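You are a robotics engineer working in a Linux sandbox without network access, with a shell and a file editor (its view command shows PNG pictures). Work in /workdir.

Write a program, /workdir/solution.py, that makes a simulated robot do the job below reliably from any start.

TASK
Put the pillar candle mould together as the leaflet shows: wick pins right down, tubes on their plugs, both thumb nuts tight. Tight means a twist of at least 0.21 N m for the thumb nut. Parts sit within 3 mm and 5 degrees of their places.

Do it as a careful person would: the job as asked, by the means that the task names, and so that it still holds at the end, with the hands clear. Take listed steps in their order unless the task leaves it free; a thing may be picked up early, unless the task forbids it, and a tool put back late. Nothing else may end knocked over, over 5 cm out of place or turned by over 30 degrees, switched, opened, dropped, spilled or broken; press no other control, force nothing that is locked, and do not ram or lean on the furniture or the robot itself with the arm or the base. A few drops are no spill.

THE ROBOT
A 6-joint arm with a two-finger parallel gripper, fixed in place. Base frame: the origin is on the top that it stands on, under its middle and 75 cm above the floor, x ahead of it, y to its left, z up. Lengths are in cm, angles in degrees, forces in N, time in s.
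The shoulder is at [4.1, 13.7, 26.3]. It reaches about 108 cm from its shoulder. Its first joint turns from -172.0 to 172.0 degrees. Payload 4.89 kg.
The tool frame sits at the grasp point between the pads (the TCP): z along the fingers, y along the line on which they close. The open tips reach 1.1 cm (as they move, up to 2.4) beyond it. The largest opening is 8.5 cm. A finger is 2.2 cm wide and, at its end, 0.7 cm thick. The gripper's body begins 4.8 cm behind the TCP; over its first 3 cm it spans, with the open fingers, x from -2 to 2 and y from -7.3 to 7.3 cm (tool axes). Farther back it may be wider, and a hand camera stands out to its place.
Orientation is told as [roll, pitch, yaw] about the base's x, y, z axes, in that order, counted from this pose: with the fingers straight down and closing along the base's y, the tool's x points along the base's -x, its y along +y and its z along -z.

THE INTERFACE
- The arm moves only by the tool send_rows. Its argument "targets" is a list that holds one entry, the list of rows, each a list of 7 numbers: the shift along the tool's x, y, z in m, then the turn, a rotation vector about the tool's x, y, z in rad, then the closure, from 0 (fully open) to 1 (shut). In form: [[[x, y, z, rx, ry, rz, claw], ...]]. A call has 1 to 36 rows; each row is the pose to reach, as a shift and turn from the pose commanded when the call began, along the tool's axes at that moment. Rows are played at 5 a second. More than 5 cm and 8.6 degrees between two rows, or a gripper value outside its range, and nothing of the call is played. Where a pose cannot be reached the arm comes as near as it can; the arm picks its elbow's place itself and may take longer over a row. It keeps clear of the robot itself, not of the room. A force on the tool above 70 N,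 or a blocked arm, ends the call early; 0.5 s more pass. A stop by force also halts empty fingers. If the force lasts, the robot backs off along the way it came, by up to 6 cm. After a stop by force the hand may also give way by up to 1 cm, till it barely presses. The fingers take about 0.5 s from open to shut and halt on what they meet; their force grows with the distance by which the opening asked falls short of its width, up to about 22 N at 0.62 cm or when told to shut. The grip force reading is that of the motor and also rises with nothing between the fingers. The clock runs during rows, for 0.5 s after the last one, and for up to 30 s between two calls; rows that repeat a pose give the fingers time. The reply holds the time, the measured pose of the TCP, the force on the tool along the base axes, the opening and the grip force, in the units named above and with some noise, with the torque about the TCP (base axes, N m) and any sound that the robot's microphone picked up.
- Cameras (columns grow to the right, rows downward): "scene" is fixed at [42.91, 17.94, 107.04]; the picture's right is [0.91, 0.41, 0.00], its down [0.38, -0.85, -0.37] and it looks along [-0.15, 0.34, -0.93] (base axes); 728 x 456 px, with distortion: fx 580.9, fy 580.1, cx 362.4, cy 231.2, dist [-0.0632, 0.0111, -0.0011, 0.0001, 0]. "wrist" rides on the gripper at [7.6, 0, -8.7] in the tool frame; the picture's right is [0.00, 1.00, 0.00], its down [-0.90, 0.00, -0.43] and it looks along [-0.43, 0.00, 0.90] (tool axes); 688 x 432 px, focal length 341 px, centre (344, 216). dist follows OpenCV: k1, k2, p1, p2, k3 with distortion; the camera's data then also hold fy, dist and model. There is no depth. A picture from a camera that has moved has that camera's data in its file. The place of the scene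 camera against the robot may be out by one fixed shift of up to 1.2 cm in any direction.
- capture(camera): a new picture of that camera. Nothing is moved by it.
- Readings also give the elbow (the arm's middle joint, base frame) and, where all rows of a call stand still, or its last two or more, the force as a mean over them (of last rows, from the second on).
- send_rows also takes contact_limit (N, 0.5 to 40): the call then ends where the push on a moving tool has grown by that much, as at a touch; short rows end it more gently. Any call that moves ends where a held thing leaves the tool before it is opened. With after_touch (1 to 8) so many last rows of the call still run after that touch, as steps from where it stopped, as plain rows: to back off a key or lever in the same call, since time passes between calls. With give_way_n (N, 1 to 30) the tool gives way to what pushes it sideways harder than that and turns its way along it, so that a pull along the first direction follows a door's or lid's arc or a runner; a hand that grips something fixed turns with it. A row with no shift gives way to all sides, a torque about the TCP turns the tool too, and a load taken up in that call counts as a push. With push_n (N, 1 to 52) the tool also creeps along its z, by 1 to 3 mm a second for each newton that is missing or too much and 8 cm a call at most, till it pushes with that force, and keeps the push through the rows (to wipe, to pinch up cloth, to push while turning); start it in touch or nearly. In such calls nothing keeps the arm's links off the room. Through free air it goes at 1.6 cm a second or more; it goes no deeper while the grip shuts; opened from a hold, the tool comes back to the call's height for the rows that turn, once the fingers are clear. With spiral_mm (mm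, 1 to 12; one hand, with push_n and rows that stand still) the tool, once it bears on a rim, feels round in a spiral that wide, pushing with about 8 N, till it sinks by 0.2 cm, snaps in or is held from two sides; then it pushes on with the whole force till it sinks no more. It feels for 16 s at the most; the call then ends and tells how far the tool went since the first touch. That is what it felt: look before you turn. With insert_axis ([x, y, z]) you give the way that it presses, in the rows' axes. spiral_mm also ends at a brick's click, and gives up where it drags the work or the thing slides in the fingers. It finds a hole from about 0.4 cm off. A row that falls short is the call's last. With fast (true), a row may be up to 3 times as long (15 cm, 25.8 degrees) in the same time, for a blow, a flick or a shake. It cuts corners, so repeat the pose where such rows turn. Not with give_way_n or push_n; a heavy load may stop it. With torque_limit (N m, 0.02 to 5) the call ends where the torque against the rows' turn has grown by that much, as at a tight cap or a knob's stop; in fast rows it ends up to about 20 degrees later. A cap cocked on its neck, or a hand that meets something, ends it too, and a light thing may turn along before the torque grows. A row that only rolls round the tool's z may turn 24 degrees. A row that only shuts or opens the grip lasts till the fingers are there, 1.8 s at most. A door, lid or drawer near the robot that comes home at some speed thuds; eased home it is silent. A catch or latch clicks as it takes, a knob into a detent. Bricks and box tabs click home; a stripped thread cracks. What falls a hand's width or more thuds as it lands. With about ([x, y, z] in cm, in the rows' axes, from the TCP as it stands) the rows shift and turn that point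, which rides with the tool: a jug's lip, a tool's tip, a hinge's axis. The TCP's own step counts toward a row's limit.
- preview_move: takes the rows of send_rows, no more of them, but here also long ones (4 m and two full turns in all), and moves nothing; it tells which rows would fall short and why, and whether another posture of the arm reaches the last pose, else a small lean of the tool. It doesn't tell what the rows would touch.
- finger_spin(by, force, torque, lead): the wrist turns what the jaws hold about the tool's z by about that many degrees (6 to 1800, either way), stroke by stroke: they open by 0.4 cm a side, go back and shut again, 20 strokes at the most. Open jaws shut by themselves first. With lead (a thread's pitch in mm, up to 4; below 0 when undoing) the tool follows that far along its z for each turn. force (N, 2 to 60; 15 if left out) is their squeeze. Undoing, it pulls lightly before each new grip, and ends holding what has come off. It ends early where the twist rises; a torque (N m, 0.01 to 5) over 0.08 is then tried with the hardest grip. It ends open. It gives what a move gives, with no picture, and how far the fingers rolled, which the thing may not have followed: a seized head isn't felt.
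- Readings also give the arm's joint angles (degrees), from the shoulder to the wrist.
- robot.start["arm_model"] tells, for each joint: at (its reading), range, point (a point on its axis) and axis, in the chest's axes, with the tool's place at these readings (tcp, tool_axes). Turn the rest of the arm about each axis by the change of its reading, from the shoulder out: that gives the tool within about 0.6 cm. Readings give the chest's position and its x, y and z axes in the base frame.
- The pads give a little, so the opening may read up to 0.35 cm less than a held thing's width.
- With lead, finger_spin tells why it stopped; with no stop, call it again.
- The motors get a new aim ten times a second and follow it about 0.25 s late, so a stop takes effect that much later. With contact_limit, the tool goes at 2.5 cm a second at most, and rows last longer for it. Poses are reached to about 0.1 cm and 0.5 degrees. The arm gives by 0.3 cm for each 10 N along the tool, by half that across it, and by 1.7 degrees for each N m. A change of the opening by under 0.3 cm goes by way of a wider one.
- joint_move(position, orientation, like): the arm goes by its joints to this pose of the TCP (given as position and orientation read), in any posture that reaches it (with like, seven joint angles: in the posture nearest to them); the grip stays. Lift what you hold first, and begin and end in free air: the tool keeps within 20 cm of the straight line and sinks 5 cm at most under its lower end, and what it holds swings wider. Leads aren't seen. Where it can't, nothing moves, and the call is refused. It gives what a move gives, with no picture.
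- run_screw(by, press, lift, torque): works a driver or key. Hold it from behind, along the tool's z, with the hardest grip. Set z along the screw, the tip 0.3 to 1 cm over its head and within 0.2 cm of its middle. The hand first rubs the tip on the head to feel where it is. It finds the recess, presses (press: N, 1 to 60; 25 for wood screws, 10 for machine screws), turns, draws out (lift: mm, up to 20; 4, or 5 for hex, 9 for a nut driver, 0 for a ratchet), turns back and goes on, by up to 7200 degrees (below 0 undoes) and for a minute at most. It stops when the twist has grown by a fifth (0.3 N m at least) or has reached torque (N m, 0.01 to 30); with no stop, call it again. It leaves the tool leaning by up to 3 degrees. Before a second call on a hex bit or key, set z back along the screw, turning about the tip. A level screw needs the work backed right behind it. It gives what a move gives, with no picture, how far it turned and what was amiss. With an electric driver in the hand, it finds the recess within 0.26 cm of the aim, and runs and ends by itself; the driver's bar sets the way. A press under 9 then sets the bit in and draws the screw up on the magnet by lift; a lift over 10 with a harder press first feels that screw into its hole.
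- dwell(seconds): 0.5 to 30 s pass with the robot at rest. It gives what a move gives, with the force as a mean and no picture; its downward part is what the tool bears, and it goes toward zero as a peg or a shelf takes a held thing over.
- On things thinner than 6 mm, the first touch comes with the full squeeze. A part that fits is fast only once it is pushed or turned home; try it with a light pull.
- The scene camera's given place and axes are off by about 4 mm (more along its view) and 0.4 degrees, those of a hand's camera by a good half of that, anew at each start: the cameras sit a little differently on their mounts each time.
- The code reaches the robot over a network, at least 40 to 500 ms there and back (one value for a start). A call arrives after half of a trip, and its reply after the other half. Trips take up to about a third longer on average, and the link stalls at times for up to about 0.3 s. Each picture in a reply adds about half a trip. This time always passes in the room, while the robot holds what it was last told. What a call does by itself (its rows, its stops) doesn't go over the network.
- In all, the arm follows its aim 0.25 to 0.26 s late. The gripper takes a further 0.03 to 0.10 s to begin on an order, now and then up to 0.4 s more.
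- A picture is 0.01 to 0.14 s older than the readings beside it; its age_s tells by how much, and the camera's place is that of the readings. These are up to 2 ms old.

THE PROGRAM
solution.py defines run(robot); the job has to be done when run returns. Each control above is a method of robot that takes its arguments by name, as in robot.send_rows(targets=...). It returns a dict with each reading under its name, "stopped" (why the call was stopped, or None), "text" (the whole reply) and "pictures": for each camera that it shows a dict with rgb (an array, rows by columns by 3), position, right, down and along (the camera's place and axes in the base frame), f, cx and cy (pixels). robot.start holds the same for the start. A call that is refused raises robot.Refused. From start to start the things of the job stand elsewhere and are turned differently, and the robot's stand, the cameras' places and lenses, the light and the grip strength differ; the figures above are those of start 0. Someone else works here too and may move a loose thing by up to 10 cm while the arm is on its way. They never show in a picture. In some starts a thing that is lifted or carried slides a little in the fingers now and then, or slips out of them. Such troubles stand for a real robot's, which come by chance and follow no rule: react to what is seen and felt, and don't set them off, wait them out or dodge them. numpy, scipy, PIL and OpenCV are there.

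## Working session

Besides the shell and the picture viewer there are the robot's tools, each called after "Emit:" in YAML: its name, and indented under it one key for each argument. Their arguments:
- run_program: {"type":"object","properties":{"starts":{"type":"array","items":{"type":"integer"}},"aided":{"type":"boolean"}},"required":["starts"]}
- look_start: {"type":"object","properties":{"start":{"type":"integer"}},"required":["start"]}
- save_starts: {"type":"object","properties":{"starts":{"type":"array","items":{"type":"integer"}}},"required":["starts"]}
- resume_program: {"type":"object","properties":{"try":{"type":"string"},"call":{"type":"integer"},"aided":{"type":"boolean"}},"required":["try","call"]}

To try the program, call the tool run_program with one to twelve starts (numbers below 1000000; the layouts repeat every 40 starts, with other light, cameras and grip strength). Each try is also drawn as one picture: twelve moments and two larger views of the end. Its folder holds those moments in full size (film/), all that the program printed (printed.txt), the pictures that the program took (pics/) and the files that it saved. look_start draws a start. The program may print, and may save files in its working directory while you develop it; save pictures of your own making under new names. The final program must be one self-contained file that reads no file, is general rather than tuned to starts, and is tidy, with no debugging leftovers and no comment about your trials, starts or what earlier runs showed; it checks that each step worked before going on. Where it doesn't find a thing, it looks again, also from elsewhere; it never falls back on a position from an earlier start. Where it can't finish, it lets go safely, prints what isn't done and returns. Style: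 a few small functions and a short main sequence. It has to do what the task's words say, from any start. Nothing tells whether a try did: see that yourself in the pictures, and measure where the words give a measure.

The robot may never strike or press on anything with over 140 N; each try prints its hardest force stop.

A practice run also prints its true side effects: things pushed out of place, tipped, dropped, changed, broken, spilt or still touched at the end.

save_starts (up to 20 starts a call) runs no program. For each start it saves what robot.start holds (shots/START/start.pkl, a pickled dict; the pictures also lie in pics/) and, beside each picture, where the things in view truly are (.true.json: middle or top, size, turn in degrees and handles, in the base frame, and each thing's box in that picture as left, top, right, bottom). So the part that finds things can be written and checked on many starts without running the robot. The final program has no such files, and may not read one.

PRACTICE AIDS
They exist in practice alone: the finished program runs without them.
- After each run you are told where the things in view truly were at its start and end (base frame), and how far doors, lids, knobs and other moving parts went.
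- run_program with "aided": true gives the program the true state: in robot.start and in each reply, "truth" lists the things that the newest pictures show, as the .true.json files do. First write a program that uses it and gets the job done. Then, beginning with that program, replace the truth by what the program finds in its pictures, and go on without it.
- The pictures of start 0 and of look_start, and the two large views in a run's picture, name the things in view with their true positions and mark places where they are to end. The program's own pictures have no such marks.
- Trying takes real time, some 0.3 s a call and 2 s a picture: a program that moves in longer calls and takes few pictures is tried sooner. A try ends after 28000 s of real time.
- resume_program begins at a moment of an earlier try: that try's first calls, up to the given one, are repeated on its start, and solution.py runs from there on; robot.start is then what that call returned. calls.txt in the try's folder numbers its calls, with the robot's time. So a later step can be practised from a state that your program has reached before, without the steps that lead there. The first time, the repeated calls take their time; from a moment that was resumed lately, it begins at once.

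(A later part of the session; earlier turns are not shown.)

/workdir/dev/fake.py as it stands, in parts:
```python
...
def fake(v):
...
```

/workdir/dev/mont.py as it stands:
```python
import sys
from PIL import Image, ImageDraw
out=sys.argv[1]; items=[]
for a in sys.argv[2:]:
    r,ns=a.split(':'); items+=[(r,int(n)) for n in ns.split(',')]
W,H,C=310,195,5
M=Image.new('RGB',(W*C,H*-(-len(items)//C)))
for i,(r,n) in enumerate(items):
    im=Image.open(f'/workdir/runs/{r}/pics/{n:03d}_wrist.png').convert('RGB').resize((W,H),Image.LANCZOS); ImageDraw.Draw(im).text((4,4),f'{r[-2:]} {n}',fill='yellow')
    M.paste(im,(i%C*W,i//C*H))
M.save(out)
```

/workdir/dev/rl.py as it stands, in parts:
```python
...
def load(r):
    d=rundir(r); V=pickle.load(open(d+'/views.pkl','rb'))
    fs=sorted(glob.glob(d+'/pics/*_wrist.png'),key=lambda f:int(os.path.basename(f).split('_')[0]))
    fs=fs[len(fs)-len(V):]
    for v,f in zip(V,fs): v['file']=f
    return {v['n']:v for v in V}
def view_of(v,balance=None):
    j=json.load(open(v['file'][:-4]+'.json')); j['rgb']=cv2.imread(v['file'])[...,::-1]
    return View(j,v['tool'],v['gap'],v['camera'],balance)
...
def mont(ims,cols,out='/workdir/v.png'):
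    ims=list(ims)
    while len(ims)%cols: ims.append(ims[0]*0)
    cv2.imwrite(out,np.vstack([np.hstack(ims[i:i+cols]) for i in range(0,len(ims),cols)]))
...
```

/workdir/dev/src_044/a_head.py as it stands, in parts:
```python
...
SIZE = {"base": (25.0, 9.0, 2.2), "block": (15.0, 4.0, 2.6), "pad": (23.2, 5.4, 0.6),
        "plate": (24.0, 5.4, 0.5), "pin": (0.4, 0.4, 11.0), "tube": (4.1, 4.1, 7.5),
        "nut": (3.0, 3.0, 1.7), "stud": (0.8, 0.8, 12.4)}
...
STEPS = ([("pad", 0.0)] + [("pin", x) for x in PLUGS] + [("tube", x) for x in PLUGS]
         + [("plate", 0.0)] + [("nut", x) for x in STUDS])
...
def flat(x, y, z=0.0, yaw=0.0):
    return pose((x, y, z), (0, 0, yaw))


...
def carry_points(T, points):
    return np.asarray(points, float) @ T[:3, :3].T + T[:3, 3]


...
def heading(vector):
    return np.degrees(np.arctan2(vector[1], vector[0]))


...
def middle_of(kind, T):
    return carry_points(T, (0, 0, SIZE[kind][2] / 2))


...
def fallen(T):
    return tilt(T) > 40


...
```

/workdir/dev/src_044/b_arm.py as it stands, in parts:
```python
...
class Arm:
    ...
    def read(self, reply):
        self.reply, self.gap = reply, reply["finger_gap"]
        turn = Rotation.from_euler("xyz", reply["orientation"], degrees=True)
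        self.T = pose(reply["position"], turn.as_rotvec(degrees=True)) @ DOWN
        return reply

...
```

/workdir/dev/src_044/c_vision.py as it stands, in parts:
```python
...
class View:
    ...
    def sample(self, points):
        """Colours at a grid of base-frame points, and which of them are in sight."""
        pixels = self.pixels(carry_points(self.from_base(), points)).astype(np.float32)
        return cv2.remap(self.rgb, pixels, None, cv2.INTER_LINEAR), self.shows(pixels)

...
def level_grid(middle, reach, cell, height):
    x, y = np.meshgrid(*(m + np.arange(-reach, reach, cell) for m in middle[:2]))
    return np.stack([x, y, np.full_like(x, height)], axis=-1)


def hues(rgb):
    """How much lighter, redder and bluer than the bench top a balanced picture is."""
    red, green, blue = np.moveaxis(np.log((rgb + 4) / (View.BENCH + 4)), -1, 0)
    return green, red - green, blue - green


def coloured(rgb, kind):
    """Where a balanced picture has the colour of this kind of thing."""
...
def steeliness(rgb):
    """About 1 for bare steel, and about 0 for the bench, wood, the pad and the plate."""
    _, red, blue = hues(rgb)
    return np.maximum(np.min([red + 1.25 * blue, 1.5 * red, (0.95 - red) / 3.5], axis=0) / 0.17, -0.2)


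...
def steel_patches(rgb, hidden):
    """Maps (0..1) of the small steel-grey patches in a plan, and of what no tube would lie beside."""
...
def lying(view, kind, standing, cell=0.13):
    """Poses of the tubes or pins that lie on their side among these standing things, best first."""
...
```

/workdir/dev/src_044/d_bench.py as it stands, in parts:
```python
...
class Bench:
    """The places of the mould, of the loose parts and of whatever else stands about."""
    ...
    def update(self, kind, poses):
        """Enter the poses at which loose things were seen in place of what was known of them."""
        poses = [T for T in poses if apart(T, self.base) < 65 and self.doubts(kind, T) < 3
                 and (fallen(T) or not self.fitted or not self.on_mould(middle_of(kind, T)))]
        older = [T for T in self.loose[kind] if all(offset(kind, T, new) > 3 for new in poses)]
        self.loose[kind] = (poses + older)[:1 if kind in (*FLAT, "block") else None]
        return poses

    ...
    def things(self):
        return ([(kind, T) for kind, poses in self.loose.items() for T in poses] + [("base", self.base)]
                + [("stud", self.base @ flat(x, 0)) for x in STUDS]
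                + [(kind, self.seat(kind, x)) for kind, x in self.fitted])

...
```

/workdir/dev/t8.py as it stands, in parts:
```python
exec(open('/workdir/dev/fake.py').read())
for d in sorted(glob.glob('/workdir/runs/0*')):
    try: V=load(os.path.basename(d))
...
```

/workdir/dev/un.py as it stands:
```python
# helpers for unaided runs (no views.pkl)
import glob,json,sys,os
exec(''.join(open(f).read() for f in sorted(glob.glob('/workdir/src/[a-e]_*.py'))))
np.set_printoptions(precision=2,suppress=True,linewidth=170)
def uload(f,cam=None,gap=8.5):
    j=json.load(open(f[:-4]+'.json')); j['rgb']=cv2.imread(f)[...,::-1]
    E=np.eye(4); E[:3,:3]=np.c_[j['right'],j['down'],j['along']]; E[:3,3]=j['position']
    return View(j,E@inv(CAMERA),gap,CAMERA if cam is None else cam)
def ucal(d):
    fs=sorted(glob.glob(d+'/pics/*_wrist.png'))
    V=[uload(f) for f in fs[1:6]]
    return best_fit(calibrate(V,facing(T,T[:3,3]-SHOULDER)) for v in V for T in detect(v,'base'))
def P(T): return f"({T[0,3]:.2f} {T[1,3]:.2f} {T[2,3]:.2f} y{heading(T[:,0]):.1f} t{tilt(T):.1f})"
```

Emit:
run_program:
  starts: [112,113,114,115,116,117,118,119,134,144,95,96]

```text
start 112: the program ran to its end; ended at 995 s after 380 calls; force stops 0; side effects: none; picture: runs/044_start112/film.png
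truly, at the start (base frame, cm): red sealing pad middle [22.7, -26.2, 1.9], turned 5.0 degrees; blue pouring plate middle [27.3, -13.7, 1.8], turned 29.0 degrees; wick pin middle [29.7, -83.9, 6.1], turned -73.0 degrees; mould tube middle [7.8, -56.0, 3.8], turned 7.0 degrees; wick pin middle [34.4, -82.4, 6.1], turned -73.0 degrees; mould tube middle [24.5, -74.0, 3.8], turned 5.0 degrees; wick pin middle [39.2, -80.9, 6.1], turned -73.0 degrees; mould tube middle [36.6, -65.7, 3.8], turned -81.0 degrees; thumb nut middle [34.0, -50.6, 0.9], turned -122.0 degrees; thumb nut middle [30.8, -62.2, 0.9], turned -9.0 degrees; plate rest middle [22.3, -21.5, 0.6], turned -85.0 degrees; leaflet middle [53.5, -50.6, 13.3], turned -90.0 degrees
truly, at the end (base frame, cm): red sealing pad middle [22.7, -49.5, 2.9], turned -90.0 degrees; blue pouring plate middle [22.7, -49.4, 10.9], turned -90.0 degrees; wick pin middle [22.7, -49.8, 6.1], turned -75.0 degrees; mould tube middle [22.8, -43.3, 6.5], turned -39.0 degrees; wick pin middle [22.8, -43.6, 6.1], turned -32.0 degrees; mould tube middle [22.7, -55.8, 6.5], turned -11.0 degrees; wick pin middle [22.7, -56.0, 6.1], turned -75.0 degrees; mould tube middle [22.8, -49.5, 6.5], turned -96.0 degrees; thumb nut middle [22.8, -39.3, 11.6], turned -159.0 degrees; thumb nut middle [22.7, -59.7, 11.6], turned -67.0 degrees; mould base middle [22.7, -49.5, 6.2], turned -90.0 degrees; plate rest middle [22.3, -21.6, 0.6], turned -85.0 degrees; leaflet middle [53.5, -50.6, 13.3], turned -90.0 degrees
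The mould is together and both thumb nuts are tight.

start 113: the program ran to its end; ended at 940 s after 362 calls; force stops 0; side effects: none; picture: runs/044_start113/film.png
truly, at the start (base frame, cm): red sealing pad middle [28.0, -30.7, 1.9], turned 3.0 degrees; blue pouring plate middle [41.1, -10.5, 0.7], turned 126.0 degrees; wick pin middle [23.7, -87.5, 6.1], turned -95.0 degrees; mould tube middle [25.9, -68.6, 3.8], turned 174.0 degrees; wick pin middle [28.7, -88.0, 6.1], turned -95.0 degrees; mould tube middle [27.5, -79.2, 3.8], turned -24.0 degrees; wick pin middle [33.7, -88.4, 6.1], turned -95.0 degrees; mould tube middle [36.7, -79.9, 3.8], turned 141.0 degrees; thumb nut middle [36.4, -58.9, 0.9], turned 177.0 degrees; thumb nut middle [32.0, -66.2, 0.9], turned -59.0 degrees
truly, at the end (base frame, cm): red sealing pad middle [27.7, -49.4, 2.9], turned -90.0 degrees; blue pouring plate middle [27.8, -49.4, 10.9], turned 90.0 degrees; wick pin middle [27.6, -43.4, 6.1], turned -37.0 degrees; mould tube middle [27.7, -43.1, 6.6], turned 174.0 degrees; wick pin middle [27.5, -49.4, 6.1], turned -86.0 degrees; mould tube middle [27.7, -49.3, 6.5], turned -39.0 degrees; wick pin middle [28.0, -55.6, 6.1], turned -90.0 degrees; mould tube middle [27.9, -55.6, 6.5], turned 128.0 degrees; thumb nut middle [27.7, -39.2, 11.7], turned 179.0 degrees; thumb nut middle [27.7, -59.6, 11.6], turned -126.0 degrees; mould base middle [27.7, -49.4, 6.2], turned -90.0 degrees; plate rest middle [27.8, -26.2, 0.6], turned -88.0 degrees; leaflet middle [57.5, -51.4, 13.3], turned -89.0 degrees
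Trying again: the pin slid in the fingers.
The mould is together and both thumb nuts are tight.

start 114: the program ran to its end; ended at 890 s after 335 calls; force stops 0; side effects: none; picture: runs/044_start114/film.png
truly, at the start (base frame, cm): red sealing pad middle [18.5, -27.8, 1.9], turned -12.0 degrees; blue pouring plate middle [21.5, -12.0, 1.3], turned 112.0 degrees; wick pin middle [19.7, -82.4, 6.1], turned -101.0 degrees; mould tube middle [6.7, -57.1, 3.8], turned -99.0 degrees; wick pin middle [24.6, -83.3, 6.1], turned -101.0 degrees; mould tube middle [16.2, -70.7, 3.8], turned 93.0 degrees; wick pin middle [29.5, -84.2, 6.1], turned -101.0 degrees; mould tube middle [31.4, -74.6, 3.8], turned -39.0 degrees; thumb nut middle [31.7, -64.6, 0.9], turned -167.0 degrees; thumb nut middle [32.2, -57.7, 0.9], turned -89.0 degrees
truly, at the end (base frame, cm): red sealing pad middle [22.8, -49.5, 2.9], turned -89.0 degrees; blue pouring plate middle [22.8, -49.6, 10.9], turned 90.0 degrees; wick pin middle [22.5, -43.1, 6.1], turned -150.0 degrees; mould tube middle [22.7, -43.3, 6.6], turned -99.0 degrees; wick pin middle [22.7, -49.3, 6.1], turned -104.0 degrees; mould tube middle [22.8, -49.6, 6.5], turned 78.0 degrees; wick pin middle [22.8, -56.0, 6.1], turned -105.0 degrees; mould tube middle [22.7, -55.7, 6.5], turned -53.0 degrees; thumb nut middle [22.8, -59.7, 11.6], turned 127.0 degrees; thumb nut middle [22.7, -39.3, 11.6], turned -94.0 degrees; mould base middle [22.7, -49.5, 6.2], turned -89.0 degrees; plate rest middle [19.5, -23.2, 0.6], turned -101.0 degrees; leaflet middle [52.2, -50.1, 13.3], turned -90.0 degrees
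The mould is together and both thumb nuts are tight.

start 115: the program ran to its end; ended at 908 s after 352 calls; force stops 0; side effects: none; picture: runs/044_start115/film.png
truly, at the start (base frame, cm): red sealing pad middle [0.3, 31.6, 1.9], turned 121.0 degrees; blue pouring plate middle [-13.8, 32.0, 1.9], turned 99.0 degrees; mould tube middle [39.5, 42.8, 3.8], turned -5.0 degrees; wick pin middle [44.4, 79.5, 6.1], turned 75.0 degrees; mould tube middle [37.2, 65.7, 3.8], turned 103.0 degrees; wick pin middle [39.6, 80.8, 6.1], turned 75.0 degrees; mould tube middle [19.0, 72.4, 3.8], turned 2.0 degrees; thumb nut middle [22.9, 67.7, 0.9], turned 137.0 degrees; thumb nut middle [11.2, 60.3, 0.9], turned -15.0 degrees; mould base middle [19.0, 51.2, 6.2], turned 45.0 degrees
truly, at the end (base frame, cm): red sealing pad middle [18.8, 50.9, 2.9], turned 45.0 degrees; blue pouring plate middle [18.8, 50.8, 10.9], turned 45.0 degrees; wick pin middle [23.4, 55.5, 6.1], turned 75.0 degrees; mould tube middle [18.9, 50.9, 6.5], turned -19.0 degrees; wick pin middle [19.1, 50.9, 6.1], turned 75.0 degrees; mould tube middle [23.2, 55.4, 6.5], turned 88.0 degrees; wick pin middle [14.7, 46.6, 6.1], turned 120.0 degrees; mould tube middle [14.5, 46.5, 6.5], turned 2.0 degrees; thumb nut middle [26.0, 58.2, 11.6], turned 80.0 degrees; thumb nut middle [11.7, 43.6, 11.6], turned -62.0 degrees; mould base middle [18.9, 50.9, 6.2], turned 45.0 degrees; leaflet middle [-2.5, 72.7, 13.3], turned 45.0 degrees; plate rest middle [-3.7, 29.2, 0.6], turned 31.0 degrees
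Trying again: the nut is not in the fingers.
The mould is together and both thumb nuts are tight.

start 116: the program ran to its end; ended at 932 s after 341 calls; force stops 0; side effects: none; picture: runs/044_start116/film.png
truly, at the start (base frame, cm): red sealing pad middle [40.3, -39.6, 1.4], turned 110.0 degrees; blue pouring plate middle [20.9, -13.4, 1.6], turned -82.0 degrees; wick pin middle [18.9, -89.1, 6.1], turned -60.0 degrees; mould tube middle [-1.9, -64.4, 3.8], turned -17.0 degrees; wick pin middle [23.2, -86.6, 6.1], turned -60.0 degrees; mould tube middle [20.5, -71.1, 3.8], turned -88.0 degrees; wick pin middle [27.5, -84.1, 6.1], turned -60.0 degrees; thumb nut middle [38.5, -62.0, 0.9], turned 18.0 degrees; thumb nut middle [33.5, -68.0, 0.9], turned 147.0 degrees; mould base middle [27.8, -49.6, 6.2], turned -90.0 degrees
truly, at the end (base frame, cm): red sealing pad middle [27.8, -49.5, 2.9], turned 90.0 degrees; blue pouring plate middle [27.8, -49.5, 10.9], turned -90.0 degrees; wick pin middle [27.8, -55.4, 6.1], turned -60.0 degrees; mould tube middle [27.8, -55.6, 6.5], turned 103.0 degrees; wick pin middle [27.6, -49.6, 6.1], turned -52.0 degrees; mould tube middle [27.9, -43.4, 6.5], turned -88.0 degrees; wick pin middle [27.8, -43.0, 6.1], turned -150.0 degrees; mould tube middle [27.8, -49.5, 6.5], turned -103.0 degrees; thumb nut middle [27.8, -39.3, 11.6], turned -28.0 degrees; thumb nut middle [27.8, -59.7, 11.6], turned 84.0 degrees; mould base middle [27.8, -49.5, 6.2], turned -90.0 degrees; plate rest middle [30.8, -24.5, 0.6], turned -91.0 degrees; leaflet middle [58.2, -49.6, 13.3], turned -90.0 degrees
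The mould is together and both thumb nuts are tight.

start 117: the program ran to its end; ended at 686 s after 285 calls; force stops 0; side effects: none; picture: runs/044_start117/film.png
truly, at the start (base frame, cm): red sealing pad middle [1.3, 35.7, 1.9], turned 152.0 degrees; blue pouring plate middle [-18.6, 30.5, 1.3], turned 131.0 degrees; wick pin middle [53.4, 71.4, 6.1], turned 66.0 degrees; mould tube middle [43.0, 49.6, 3.8], turned 102.0 degrees; wick pin middle [48.8, 73.5, 6.1], turned 66.0 degrees; mould tube middle [37.2, 61.9, 3.8], turned -156.0 degrees; wick pin middle [44.2, 75.5, 6.1], turned 66.0 degrees; mould tube middle [31.5, 81.9, 3.8], turned 7.0 degrees; thumb nut middle [10.8, 58.6, 0.9], turned 69.0 degrees; thumb nut middle [27.4, 70.5, 0.9], turned -133.0 degrees
truly, at the end (base frame, cm): red sealing pad middle [18.9, 51.2, 2.9], turned -135.0 degrees; blue pouring plate middle [-18.6, 30.5, 1.3], turned 131.0 degrees; wick pin middle [23.5, 55.7, 6.1], turned 90.0 degrees; mould tube middle [14.5, 46.9, 6.6], turned 120.0 degrees; wick pin middle [19.1, 51.1, 6.1], turned 59.0 degrees; mould tube middle [19.2, 78.9, 2.0], turned 171.0 degrees; wick pin middle [14.5, 46.6, 6.1], turned 120.0 degrees; mould tube middle [18.9, 51.3, 6.6], turned 14.0 degrees; thumb nut middle [10.8, 58.6, 0.9], turned 69.0 degrees; thumb nut middle [26.6, 70.9, 0.9], turned -132.0 degrees; mould base middle [19.0, 51.2, 6.2], turned 45.0 degrees; leaflet middle [-3.2, 69.9, 13.3], turned 49.0 degrees; plate rest middle [-0.8, 31.7, 0.6], turned 63.0 degrees
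Trying again: the arm did not get there (stopped in row 13: the held thing left the tool; the commanded pose is now the measured one).
Stopped: no tube was found. Parts not fitted: tube, plate, nut, nut. The thumb nuts are not tight.

start 118: the program ran to its end; ended at 891 s after 338 calls; force stops 0; side effects: none; picture: runs/044_start118/film.png
truly, at the start (base frame, cm): red sealing pad middle [-0.9, 33.2, 1.9], turned 126.0 degrees; blue pouring plate middle [-19.2, 23.5, 0.7], turned 96.0 degrees; wick pin middle [40.9, 77.7, 6.1], turned 70.0 degrees; mould tube middle [39.2, 63.2, 3.8], turned 42.0 degrees; wick pin middle [36.2, 79.4, 6.1], turned 70.0 degrees; mould tube middle [28.7, 72.2, 3.8], turned 167.0 degrees; wick pin middle [31.5, 81.1, 6.1], turned 70.0 degrees; mould tube middle [21.8, 76.5, 3.8], turned -148.0 degrees; thumb nut middle [9.0, 68.1, 0.9], turned -49.0 degrees; thumb nut middle [16.6, 70.7, 0.9], turned 158.0 degrees; mould base middle [11.9, 51.2, 6.2], turned 45.0 degrees; pin block middle [36.1, 79.4, 1.3], turned 70.0 degrees; leaflet middle [-10.2, 70.6, 13.3], turned 43.0 degrees
truly, at the end (base frame, cm): red sealing pad middle [11.9, 51.0, 2.9], turned 46.0 degrees; blue pouring plate middle [11.9, 51.1, 10.9], turned 46.0 degrees; wick pin middle [16.5, 55.5, 6.1], turned 75.0 degrees; mould tube middle [16.2, 55.4, 6.5], turned 59.0 degrees; wick pin middle [12.1, 51.2, 6.1], turned 89.0 degrees; mould tube middle [7.6, 46.5, 6.5], turned 168.0 degrees; wick pin middle [7.5, 46.3, 6.1], turned -14.0 degrees; mould tube middle [11.8, 51.0, 6.5], turned -132.0 degrees; thumb nut middle [4.8, 43.7, 11.6], turned -84.0 degrees; thumb nut middle [19.0, 58.3, 11.6], turned 100.0 degrees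; mould base middle [11.9, 51.0, 6.2], turned 46.0 degrees; plate rest middle [-4.6, 30.5, 0.6], turned 36.0 degrees; leaflet middle [-10.2, 70.6, 13.3], turned 43.0 degrees
The mould is together and both thumb nuts are tight.

start 119: the program ran to its end; ended at 1087 s after 395 calls; force stops 0; side effects: none; picture: runs/044_start119/film.png
truly, at the start (base frame, cm): red sealing pad middle [3.4, 34.9, 1.9], turned 139.0 degrees; blue pouring plate middle [-6.3, 29.6, 1.9], turned -36.0 degrees; wick pin middle [40.7, 81.8, 6.1], turned 75.0 degrees; mould tube middle [48.3, 59.2, 3.8], turned -97.0 degrees; wick pin middle [35.9, 83.1, 6.1], turned 75.0 degrees; mould tube middle [35.4, 54.9, 3.8], turned 57.0 degrees; wick pin middle [31.1, 84.4, 6.1], turned 75.0 degrees; mould tube middle [30.0, 69.3, 3.8], turned 13.0 degrees; thumb nut middle [19.4, 66.7, 0.9], turned -17.0 degrees; thumb nut middle [24.2, 72.3, 0.9], turned 62.0 degrees; plate rest middle [0.3, 31.4, 0.6], turned 49.0 degrees; leaflet middle [-2.0, 73.4, 13.3], turned 44.0 degrees; mould base middle [19.0, 51.2, 6.2], turned 45.0 degrees
truly, at the end (base frame, cm): red sealing pad middle [18.9, 51.0, 2.9], turned -134.0 degrees; blue pouring plate middle [18.8, 51.0, 10.9], turned 45.0 degrees; wick pin middle [23.4, 55.6, 6.1], turned 76.0 degrees; mould tube middle [18.8, 51.0, 6.5], turned -81.0 degrees; wick pin middle [19.1, 51.0, 6.1], turned 75.0 degrees; mould tube middle [14.5, 46.6, 6.5], turned 57.0 degrees; wick pin middle [14.8, 46.6, 6.1], turned 120.0 degrees; mould tube middle [23.3, 55.4, 6.5], turned 16.0 degrees; thumb nut middle [11.7, 43.7, 11.6], turned -31.0 degrees; thumb nut middle [26.0, 58.3, 11.6], turned -4.0 degrees; mould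 base middle [18.9, 51.0, 6.2], turned 46.0 degrees; plate rest middle [0.4, 31.4, 0.6], turned 49.0 degrees; leaflet middle [-2.0, 73.4, 13.3], turned 44.0 degrees
Trying again: the arm did not get there (stopped in row 8: the held thing left the tool; the commanded pose is now the measured one).
The mould is together and both thumb nuts are tight.

start 134: the program ran to its end; ended at 895 s after 320 calls; force stops 0; side effects: none; picture: runs/044_start134/film.png
truly, at the start (base frame, cm): red sealing pad middle [-0.8, 34.7, 1.9], turned 125.0 degrees; blue pouring plate middle [-15.8, 33.9, 1.4], turned -36.0 degrees; mould tube middle [42.9, 52.2, 3.8], turned 56.0 degrees; wick pin middle [41.0, 76.6, 6.1], turned 19.0 degrees; mould tube middle [30.0, 66.0, 3.8], turned -127.0 degrees; wick pin middle [39.4, 81.3, 6.1], turned 19.0 degrees; mould tube middle [25.2, 79.6, 3.8], turned 75.0 degrees; thumb nut middle [21.5, 66.4, 0.9], turned 168.0 degrees; thumb nut middle [8.2, 55.1, 0.9], turned 9.0 degrees; mould base middle [19.0, 51.2, 6.2], turned 45.0 degrees; leaflet middle [-2.5, 72.7, 13.3], turned 45.0 degrees; plate rest middle [-4.7, 32.0, 0.6], turned 35.0 degrees
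truly, at the end (base frame, cm): red sealing pad middle [18.9, 51.1, 2.9], turned 45.0 degrees; blue pouring plate middle [18.9, 51.2, 10.9], turned 45.0 degrees; wick pin middle [14.5, 46.5, 6.1], turned -31.0 degrees; mould tube middle [18.9, 51.1, 6.5], turned 71.0 degrees; wick pin middle [18.7, 51.2, 6.1], turned 14.0 degrees; mould tube middle [14.4, 46.8, 6.5], turned -128.0 degrees; wick pin middle [23.3, 55.2, 6.1], turned 15.0 degrees; mould tube middle [23.3, 55.5, 6.5], turned 90.0 degrees; thumb nut middle [26.2, 58.2, 11.6], turned 119.0 degrees; thumb nut middle [11.6, 43.9, 11.6], turned -26.0 degrees; mould base middle [18.9, 51.0, 6.2], turned 45.0 degrees; leaflet middle [-2.5, 72.7, 13.3], turned 45.0 degrees; plate rest middle [-4.6, 32.0, 0.6], turned 35.0 degrees
The mould is together and both thumb nuts are tight.

start 144: the program ran to its end; ended at 912 s after 319 calls; force stops 0; side effects: none; picture: runs/044_start144/film.png
truly, at the start (base frame, cm): red sealing pad middle [22.5, -25.7, 1.9], turned -3.0 degrees; blue pouring plate middle [23.9, -5.5, 1.3], turned -32.0 degrees; wick pin middle [31.0, -78.8, 6.1], turned -81.0 degrees; mould tube middle [6.8, -59.8, 3.8], turned -173.0 degrees; wick pin middle [36.0, -78.0, 6.1], turned -81.0 degrees; mould tube middle [18.6, -66.6, 3.8], turned -90.0 degrees; wick pin middle [40.9, -77.2, 6.1], turned -81.0 degrees; mould tube middle [31.4, -66.1, 3.8], turned -57.0 degrees; thumb nut middle [36.6, -40.1, 0.9], turned -90.0 degrees; thumb nut middle [32.5, -52.1, 0.9], turned 21.0 degrees; leaflet middle [53.2, -44.6, 13.3], turned -90.0 degrees; mould base middle [22.8, -44.6, 6.2], turned -90.0 degrees; plate rest middle [22.7, -20.9, 0.6], turned -93.0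 degrees
truly, at the end (base frame, cm): red sealing pad middle [22.7, -44.3, 2.9], turned 90.0 degrees; blue pouring plate middle [22.8, -44.4, 10.9], turned -90.0 degrees; wick pin middle [22.7, -38.4, 6.1], turned -30.0 degrees; mould tube middle [22.8, -38.1, 6.5], turned 158.0 degrees; wick pin middle [22.6, -44.5, 6.1], turned -74.0 degrees; mould tube middle [22.7, -44.3, 6.5], turned -105.0 degrees; wick pin middle [22.8, -50.8, 6.1], turned -75.0 degrees; mould tube middle [22.8, -50.5, 6.5], turned -73.0 degrees; thumb nut middle [22.8, -54.5, 11.6], turned -151.0 degrees; thumb nut middle [22.8, -34.1, 11.6], turned -7.0 degrees; mould base middle [22.8, -44.3, 6.2], turned -90.0 degrees; plate rest middle [22.7, -21.1, 0.6], turned -92.0 degrees; leaflet middle [53.2, -44.6, 13.3], turned -90.0 degrees
The mould is together and both thumb nuts are tight.

start 95: the program ran to its end; ended at 1011 s after 417 calls; force stops 0; side effects: none; picture: runs/044_start95/film.png
truly, at the start (base frame, cm): red sealing pad middle [25.1, -29.5, 1.9], turned -7.0 degrees; blue pouring plate middle [30.1, -15.6, 1.6], turned -7.0 degrees; wick pin middle [14.0, -81.1, 6.1], turned -73.0 degrees; mould tube middle [16.3, -69.7, 3.8], turned 16.0 degrees; wick pin middle [18.8, -79.6, 6.1], turned -73.0 degrees; mould tube middle [31.1, -64.2, 3.8], turned 180.0 degrees; wick pin middle [23.6, -78.2, 6.1], turned -73.0 degrees; mould tube middle [38.9, -74.6, 3.8], turned -68.0 degrees; thumb nut middle [33.2, -39.6, 0.9], turned 94.0 degrees; thumb nut middle [37.8, -62.5, 0.9], turned -124.0 degrees; leaflet middle [53.2, -49.6, 13.3], turned -90.0 degrees; mould base middle [22.8, -49.6, 6.2], turned -90.0 degrees; plate rest middle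 [25.7, -24.8, 0.6], turned -97.0 degrees
truly, at the end (base frame, cm): red sealing pad middle [22.8, -49.3, 2.9], turned -90.0 degrees; blue pouring plate middle [22.9, -49.3, 10.9], turned 90.0 degrees; wick pin middle [22.9, -55.8, 6.1], turned -75.0 degrees; mould tube middle [22.7, -49.3, 6.5], turned 46.0 degrees; wick pin middle [22.6, -49.5, 6.1], turned -74.0 degrees; mould tube middle [22.8, -43.2, 6.5], turned -149.0 degrees; wick pin middle [22.7, -43.2, 6.1], turned -45.0 degrees; mould tube middle [22.8, -55.6, 6.5], turned -52.0 degrees; thumb nut middle [22.7, -39.2, 11.6], turned 67.0 degrees; thumb nut middle [22.8, -59.6, 11.6], turned 177.0 degrees; mould base middle [22.8, -49.4, 6.2], turned -90.0 degrees; plate rest middle [25.6, -24.9, 0.6], turned -97.0 degrees; leaflet middle [53.2, -49.6, 13.3], turned -90.0 degrees
Trying again: the tube slid in the fingers.
Trying again: the tube slid in the fingers.
The mould is together and both thumb nuts are tight.

start 96: the program ran to its end; ended at 923 s after 334 calls; force stops 0; side effects: none; picture: runs/044_start96/film.png
truly, at the start (base frame, cm): red sealing pad middle [32.0, -20.1, 1.9], turned -3.0 degrees; blue pouring plate middle [27.4, -8.5, 1.9], turned 11.0 degrees; wick pin middle [21.4, -77.1, 6.1], turned -78.0 degrees; mould tube middle [21.1, -59.6, 3.8], turned 148.0 degrees; wick pin middle [26.3, -76.1, 6.1], turned -78.0 degrees; mould tube middle [31.8, -61.9, 3.8], turned -91.0 degrees; wick pin middle [31.2, -75.1, 6.1], turned -78.0 degrees; mould tube middle [45.6, -66.5, 3.8], turned 79.0 degrees; thumb nut middle [39.6, -35.7, 0.9], turned -40.0 degrees; thumb nut middle [35.5, -51.2, 0.9], turned -88.0 degrees; mould base middle [27.8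, -39.6, 6.2], turned -90.0 degrees
truly, at the end (base frame, cm): red sealing pad middle [27.8, -39.3, 2.9], turned -90.0 degrees; blue pouring plate middle [27.8, -39.3, 10.9], turned 90.0 degrees; wick pin middle [27.8, -45.5, 6.1], turned -75.0 degrees; mould tube middle [27.7, -33.1, 6.5], turned 148.0 degrees; wick pin middle [27.6, -39.5, 6.1], turned -74.0 degrees; mould tube middle [27.8, -39.3, 6.5], turned -75.0 degrees; wick pin middle [27.7, -33.3, 6.1], turned -29.0 degrees; mould tube middle [27.7, -45.6, 6.5], turned 94.0 degrees; thumb nut middle [27.7, -29.1, 11.6], turned -56.0 degrees; thumb nut middle [27.8, -49.5, 11.6], turned -153.0 degrees; mould base middle [27.8, -39.3, 6.2], turned -90.0 degrees; plate rest middle [28.3, -13.1, 0.6], turned -79.0 degrees; leaflet middle [57.8, -37.1, 13.3], turned -89.0 degrees
The mould is together and both thumb nuts are tight.
```

```bash
cd /workdir && python dev/mont.py v_r1.png 044_start117:$(ls runs/044_start117/pics/*wrist.png | xargs -n1 basename | sed 's/_wrist.png//' | tail -35 | tr '\n' ',' | sed 's/,$//')
```

```text
(no output)
```

View /workdir/v_r1.png

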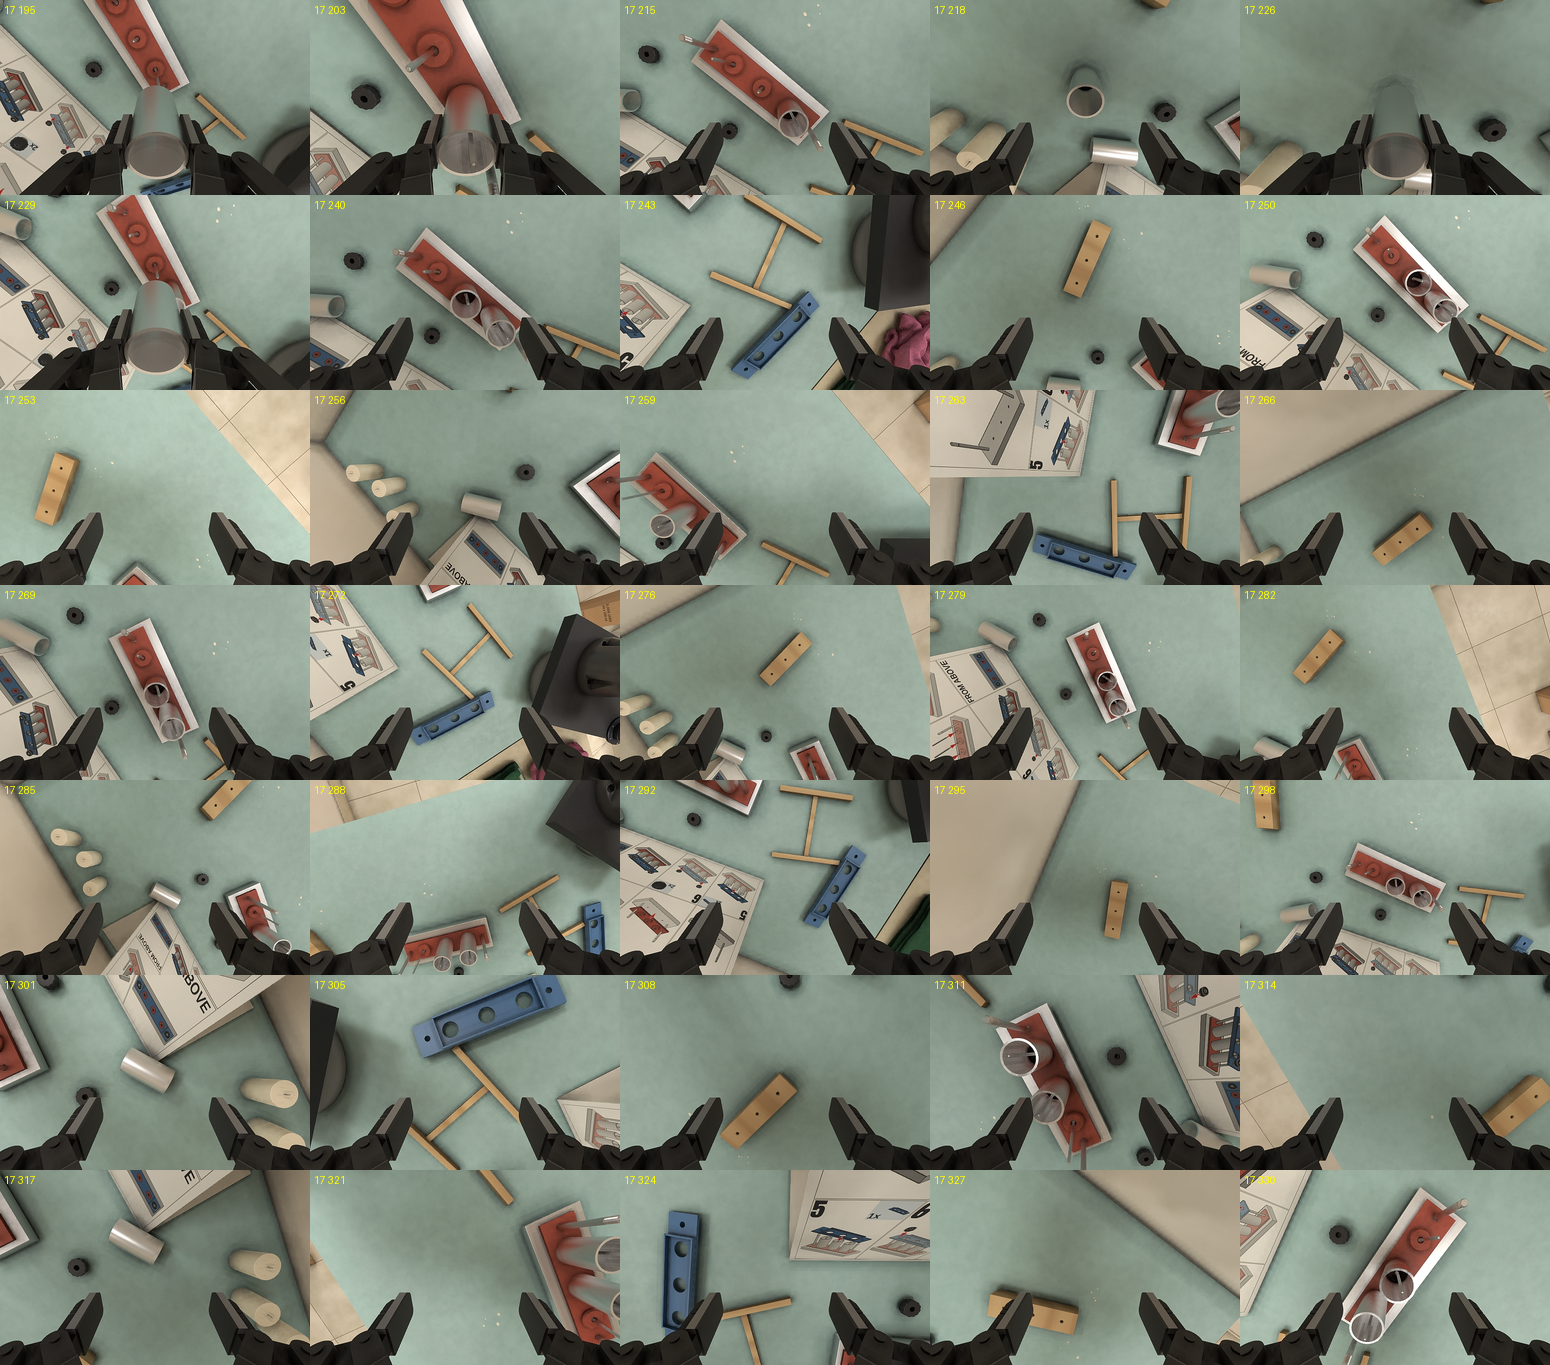

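```bash
cd /workdir && python - <<'E'
__name__='x'
exec(open('/workdir/dev/rl.py').read()); exec(open('/workdir/dev/un.py').read())
d='/workdir/runs/044_start117'; cam,base,m=ucal(d)
ims=[]
for n in (250,256,301,317):
    v=uload(f'{d}/pics/{n}_wrist.png',cam)
    pts=level_grid(np.array([19.2,78.9]),20,0.13,2.87); rgb,ins=v.sample(pts)
    l,r,b=hues(cv2.blur(rgb,(3,3))); M=steel_patches(rgb,~ins)
    g=lambda x:np.dstack([np.clip(x*255,0,255)]*3).astype('uint8')
    ims+=[np.clip(rgb,0,255).astype('uint8')[...,::-1],g(r/0.4),g((b+0.15)/0.3),g(steeliness(cv2.blur(rgb,(3,3)))/2),g(M[...,1])]
mont(ims,5)
E
grep -l "tube" dev/t*.py | xargs grep -l "lying" 
```

```text
dev/t4.py
```

View /workdir/v.png

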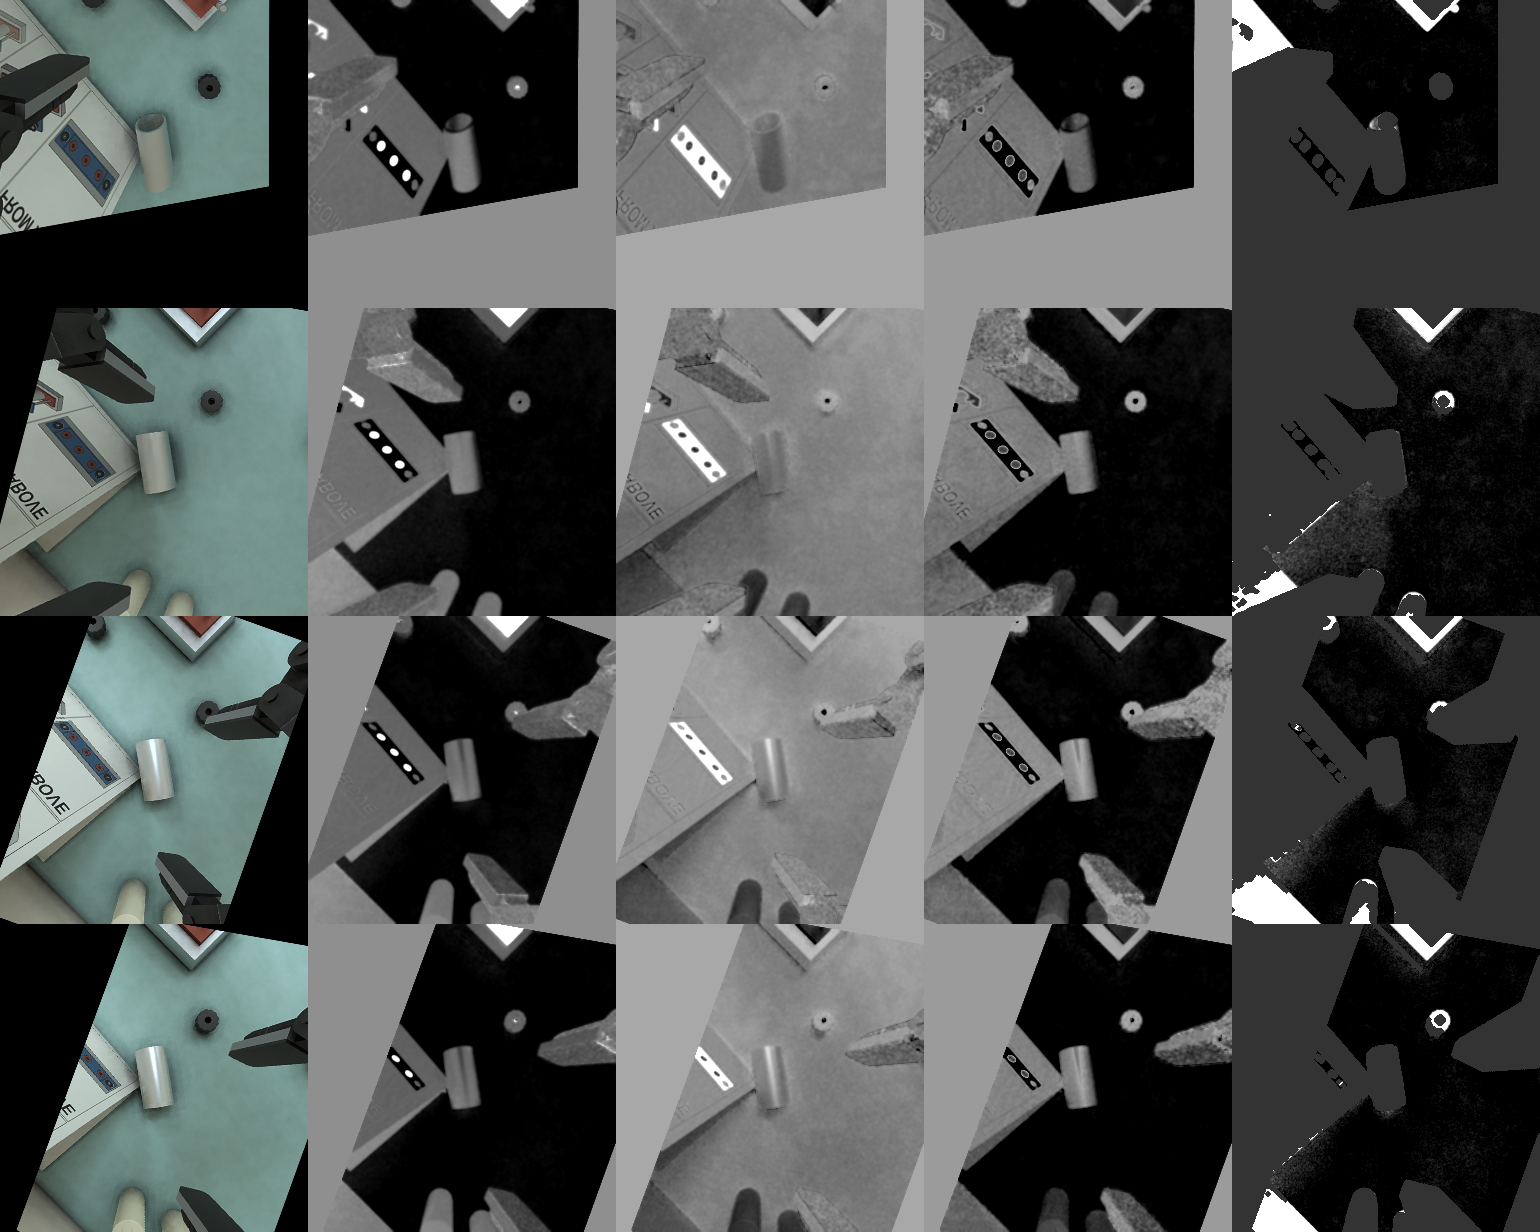

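```bash
cd /workdir && cat > dev/t34.py <<'E'
# lying tubes in the logged runs
import sys
__name__='x'
exec(open('/workdir/dev/rl.py').read())
cases=[]
for d in sorted(glob.glob('/workdir/runs/0*')):
    try: V=load(os.path.basename(d))
    except Exception: continue
    last=[]
    for n,v in V.items():
        for t in v.get('truth') or []:
            if t['name']=='tube' and 60<t['tilt']<120 and v['gap']>8 and v.get('base') is not None:
                cases.append((os.path.basename(d),n))
                if all(norm(np.subtract(t['centre'],c))>3 for c in last):
                    last.append(t['centre']); print(os.path.basename(d),n,carry_points(inv(v['base']),t['centre']).round(1))
pickle.dump(sorted(set(cases)),open('/workdir/dev/lying_tubes.pkl','wb')); print(len(set(cases)))
E
python dev/t34.py; cat dev/fake.py
```

```text
017_start0 157 [23.1  2.8  2.1]
017_start20 154 [23.5  1.5  2.1]
018_start11 271 [ 17.4 -10.9   2.1]
022_start22 6 [22.6  3.4  2.1]
029_start22 183 [21.8 -5.2  2.1]
033_start7 162 [25.2  1.3  2.1]
040_start57 182 [31.9 -8.8  2.1]
154
exec(open('/workdir/dev/rl.py').read().split("if __name__")[0])
import time
def fake(v):
    class FA: 
        T=v['tool']; gap=8.5
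        def can_follow(s,st): return True
        route=Arm.route
    b=Bench(FA()); b.base=v['base']; b.loose.update(v['loose']); b.fitted=v['fitted']; b.view=view_of(v); b.wooden,b.green=[np.unpackbits(v.get(k,v['bare']))[:b.green.size].reshape(b.green.shape)>0 for k in('bare','green')]
    if not v.get('wood'): b.wooden&=~b.green
    return b
```

```bash
cd /workdir && cat > dev/t35.py <<'E'
import sys,random
exec(open('/workdir/dev/fake.py').read()); exec(open('/workdir/dev/un.py').read())
old=steel_patches
def make(R):
    def f(rgb, hidden):
        smooth = cv2.blur(rgb, (3, 3))
        light, red, blue = hues(smooth)
        other = hidden | (red > 0.33) | (blue < -0.075) | (light < -1.0)
        labels, _ = ndimage.label(ndimage.binary_opening((red > 0.08) > other, iterations=3))
        narrow = ndimage.distance_transform_edt(hidden | ~coloured(smooth, "bench")) < R
        other |= (labels > 0) & (np.bincount(labels.ravel())[labels] > 4000) & (ndimage.distance_transform_edt(narrow) < R)
        other = ndimage.binary_dilation(other, iterations=2)
        patches = np.clip(hues(rgb)[1] / 0.14, 0, 1) * ~other
        return np.dstack([patches, patches + 0.2 * other])
    return f
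cases=pickle.load(open('/workdir/dev/lying_tubes.pkl','rb'))
cache={}
def get(r):
    if r not in cache: cache[r]=load(r)
    return cache[r]
neg=[(os.path.basename(d),n) for r in ('034','037','040') for d in sorted(glob.glob(f'/workdir/runs/{r}_*')) for n,v in get(os.path.basename(d)).items() if n>16 and v['gap']>8]
random.seed(1); neg=random.sample(neg,260)
d='/workdir/runs/044_start117'; cam,base,m=ucal(d)
class FA: T=np.eye(4)
b=Bench(FA()); b.base=base; b.fitted=STEPS[:6]; b.loose['nut']=[flat(10.8,58.6),flat(26.6,70.9)]; b.loose['block']=[flat(48.8,73.5,0,156)]
fs=[f for f in sorted(glob.glob(d+'/pics/*_wrist.png')) if int(os.path.basename(f)[:3])>=240]
for R in map(int,sys.argv[1:]):
    steel_patches=make(R) if R else old
    print('R',R,[(os.path.basename(f)[:3],(middle_of('tube',T)[:2]-(19.2,78.9)).round(1).tolist(),round(heading(T[:,2]))%180) for f in fs for T in lying(uload(f,cam),'tube',b.things())])
    hit=0; false=[]; err=[]
    for r,n in cases+neg:
        v=get(r)[n]; bb=Bench(FA()); bb.base=v['base']; bb.loose.update({k:x for k,x in v['loose'].items() if k in SIZE}); bb.fitted=v['fitted']
        for T in lying(view_of(v),'tube',[t for t in bb.things() if not fallen(t[1])]):
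            e=min([norm((middle_of('tube',T)-t['centre'])[:2]) for t in v['truth'] if t['name']=='tube' and 60<t['tilt']<120],default=9)
            if e<2: hit+=1; err.append(e)
            else: false.append((r,n,middle_of('tube',T)[:2].round().tolist()))
    print(' hit',hit,np.percentile(err,[50,90]),'false',len(false),false[:14],flush=True)
E
(python dev/t35.py 0 30 > /tmp/a.txt 2>&1 &  python dev/t35.py 40 60 > /tmp/b.txt 2>&1; wait); cat /tmp/a.txt /tmp/b.txt
```

```text
R 0 [('256', [19.3, 36.0], 138), ('266', [6.6, 35.3], 174), ('298', [0.1, 1.1], 80)]
 hit 60 [0.43 0.9 ] false 36 [('017_start0', 183, [-1.0, 11.0]), ('017_start0', 183, [-23.0, 69.0]), ('017_start0', 191, [-1.0, 11.0]), ('017_start0', 197, [79.0, 58.0]), ('017_start0', 211, [-1.0, 11.0]), ('017_start0', 217, [79.0, 57.0]), ('017_start0', 231, [-1.0, 11.0]), ('017_start0', 237, [79.0, 58.0]), ('018_start11', 321, [2.0, -16.0]), ('034_start46', 23, [45.0, -36.0]), ('037_start44', 107, [-14.0, -89.0]), ('037_start44', 107, [-14.0, -85.0]), ('040_start58', 17, [59.0, 49.0]), ('040_start67', 103, [-14.0, -99.0])]
R 30 [('256', [19.3, 36.0], 138), ('263', [-25.7, -24.4], 44), ('266', [6.6, 35.3], 174), ('285', [-7.0, -4.2], 48), ('292', [-14.4, -12.0], 54), ('292', [-12.0, -9.5], 38), ('298', [0.1, 1.1], 80), ('301', [-0.3, 0.1], 80), ('317', [0.0, -0.0], 82), ('324', [-25.3, -24.2], 38)]
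 hit 60 [0.43 0.9 ] false 70 [('017_start0', 175, [1.0, 59.0]), ('017_start0', 183, [-1.0, 11.0]), ('017_start0', 183, [-23.0, 69.0]), ('017_start0', 191, [-1.0, 11.0]), ('017_start0', 197, [79.0, 58.0]), ('017_start0', 203, [-7.0, 52.0]), ('017_start0', 211, [-1.0, 11.0]), ('017_start0', 217, [79.0, 57.0]), ('017_start0', 223, [-7.0, 52.0]), ('017_start0', 231, [-1.0, 11.0]), ('017_start0', 237, [79.0, 58.0]), ('017_start0', 243, [-7.0, 52.0]), ('017_start20', 191, [76.0, -7.0]), ('017_start20', 191, [68.0, 2.0])]
R 40 [('256', [19.3, 36.0], 138), ('263', [-25.7, -24.4], 44), ('266', [6.6, 35.3], 174), ('285', [-7.0, -4.2], 48), ('292', [-11.6, -9.2], 36), ('298', [0.1, 1.1], 80), ('301', [0.1, 0.1], 82), ('317', [0.0, -0.0], 82), ('324', [-25.4, -24.2], 38)]
 hit 60 [0.43 0.9 ] false 76 [('017_start0', 175, [1.0, 59.0]), ('017_start0', 183, [-1.0, 11.0]), ('017_start0', 183, [-23.0, 69.0]), ('017_start0', 191, [-1.0, 11.0]), ('017_start0', 197, [79.0, 58.0]), ('017_start0', 203, [-7.0, 53.0]), ('017_start0', 211, [-1.0, 11.0]), ('017_start0', 217, [79.0, 57.0]), ('017_start0', 223, [-6.0, 53.0]), ('017_start0', 231, [-1.0, 11.0]), ('017_start0', 237, [79.0, 58.0]), ('017_start0', 243, [-7.0, 53.0]), ('017_start20', 160, [74.0, -4.0]), ('017_start20', 191, [76.0, -6.0])]
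R 60 [('250', [-19.2, -19.6], 32), ('256', [19.3, 36.0], 138), ('263', [-25.7, -24.4], 44), ('266', [6.6, 35.3], 174), ('272', [-30.9, -20.6], 38), ('285', [-7.0, -4.2], 48), ('292', [-11.6, -9.2], 36), ('298', [0.1, 1.1], 80), ('301', [0.1, 0.1], 82), ('317', [0.0, -0.0], 82), ('324', [-25.4, -24.2], 38)]
 hit 60 [0.43 0.9 ] false 90 [('017_start0', 175, [1.0, 59.0]), ('017_start0', 183, [-1.0, 11.0]), ('017_start0', 183, [-23.0, 69.0]), ('017_start0', 183, [-16.0, 56.0]), ('017_start0', 191, [-1.0, 11.0]), ('017_start0', 195, [-11.0, 57.0]), ('017_start0', 197, [79.0, 58.0]), ('017_start0', 211, [-1.0, 11.0]), ('017_start0', 215, [-12.0, 57.0]), ('017_start0', 217, [79.0, 57.0]), ('017_start0', 223, [-5.0, 53.0]), ('017_start0', 231, [-1.0, 11.0]), ('017_start0', 235, [-11.0, 57.0]), ('017_start0', 237, [79.0, 58.0])]
```

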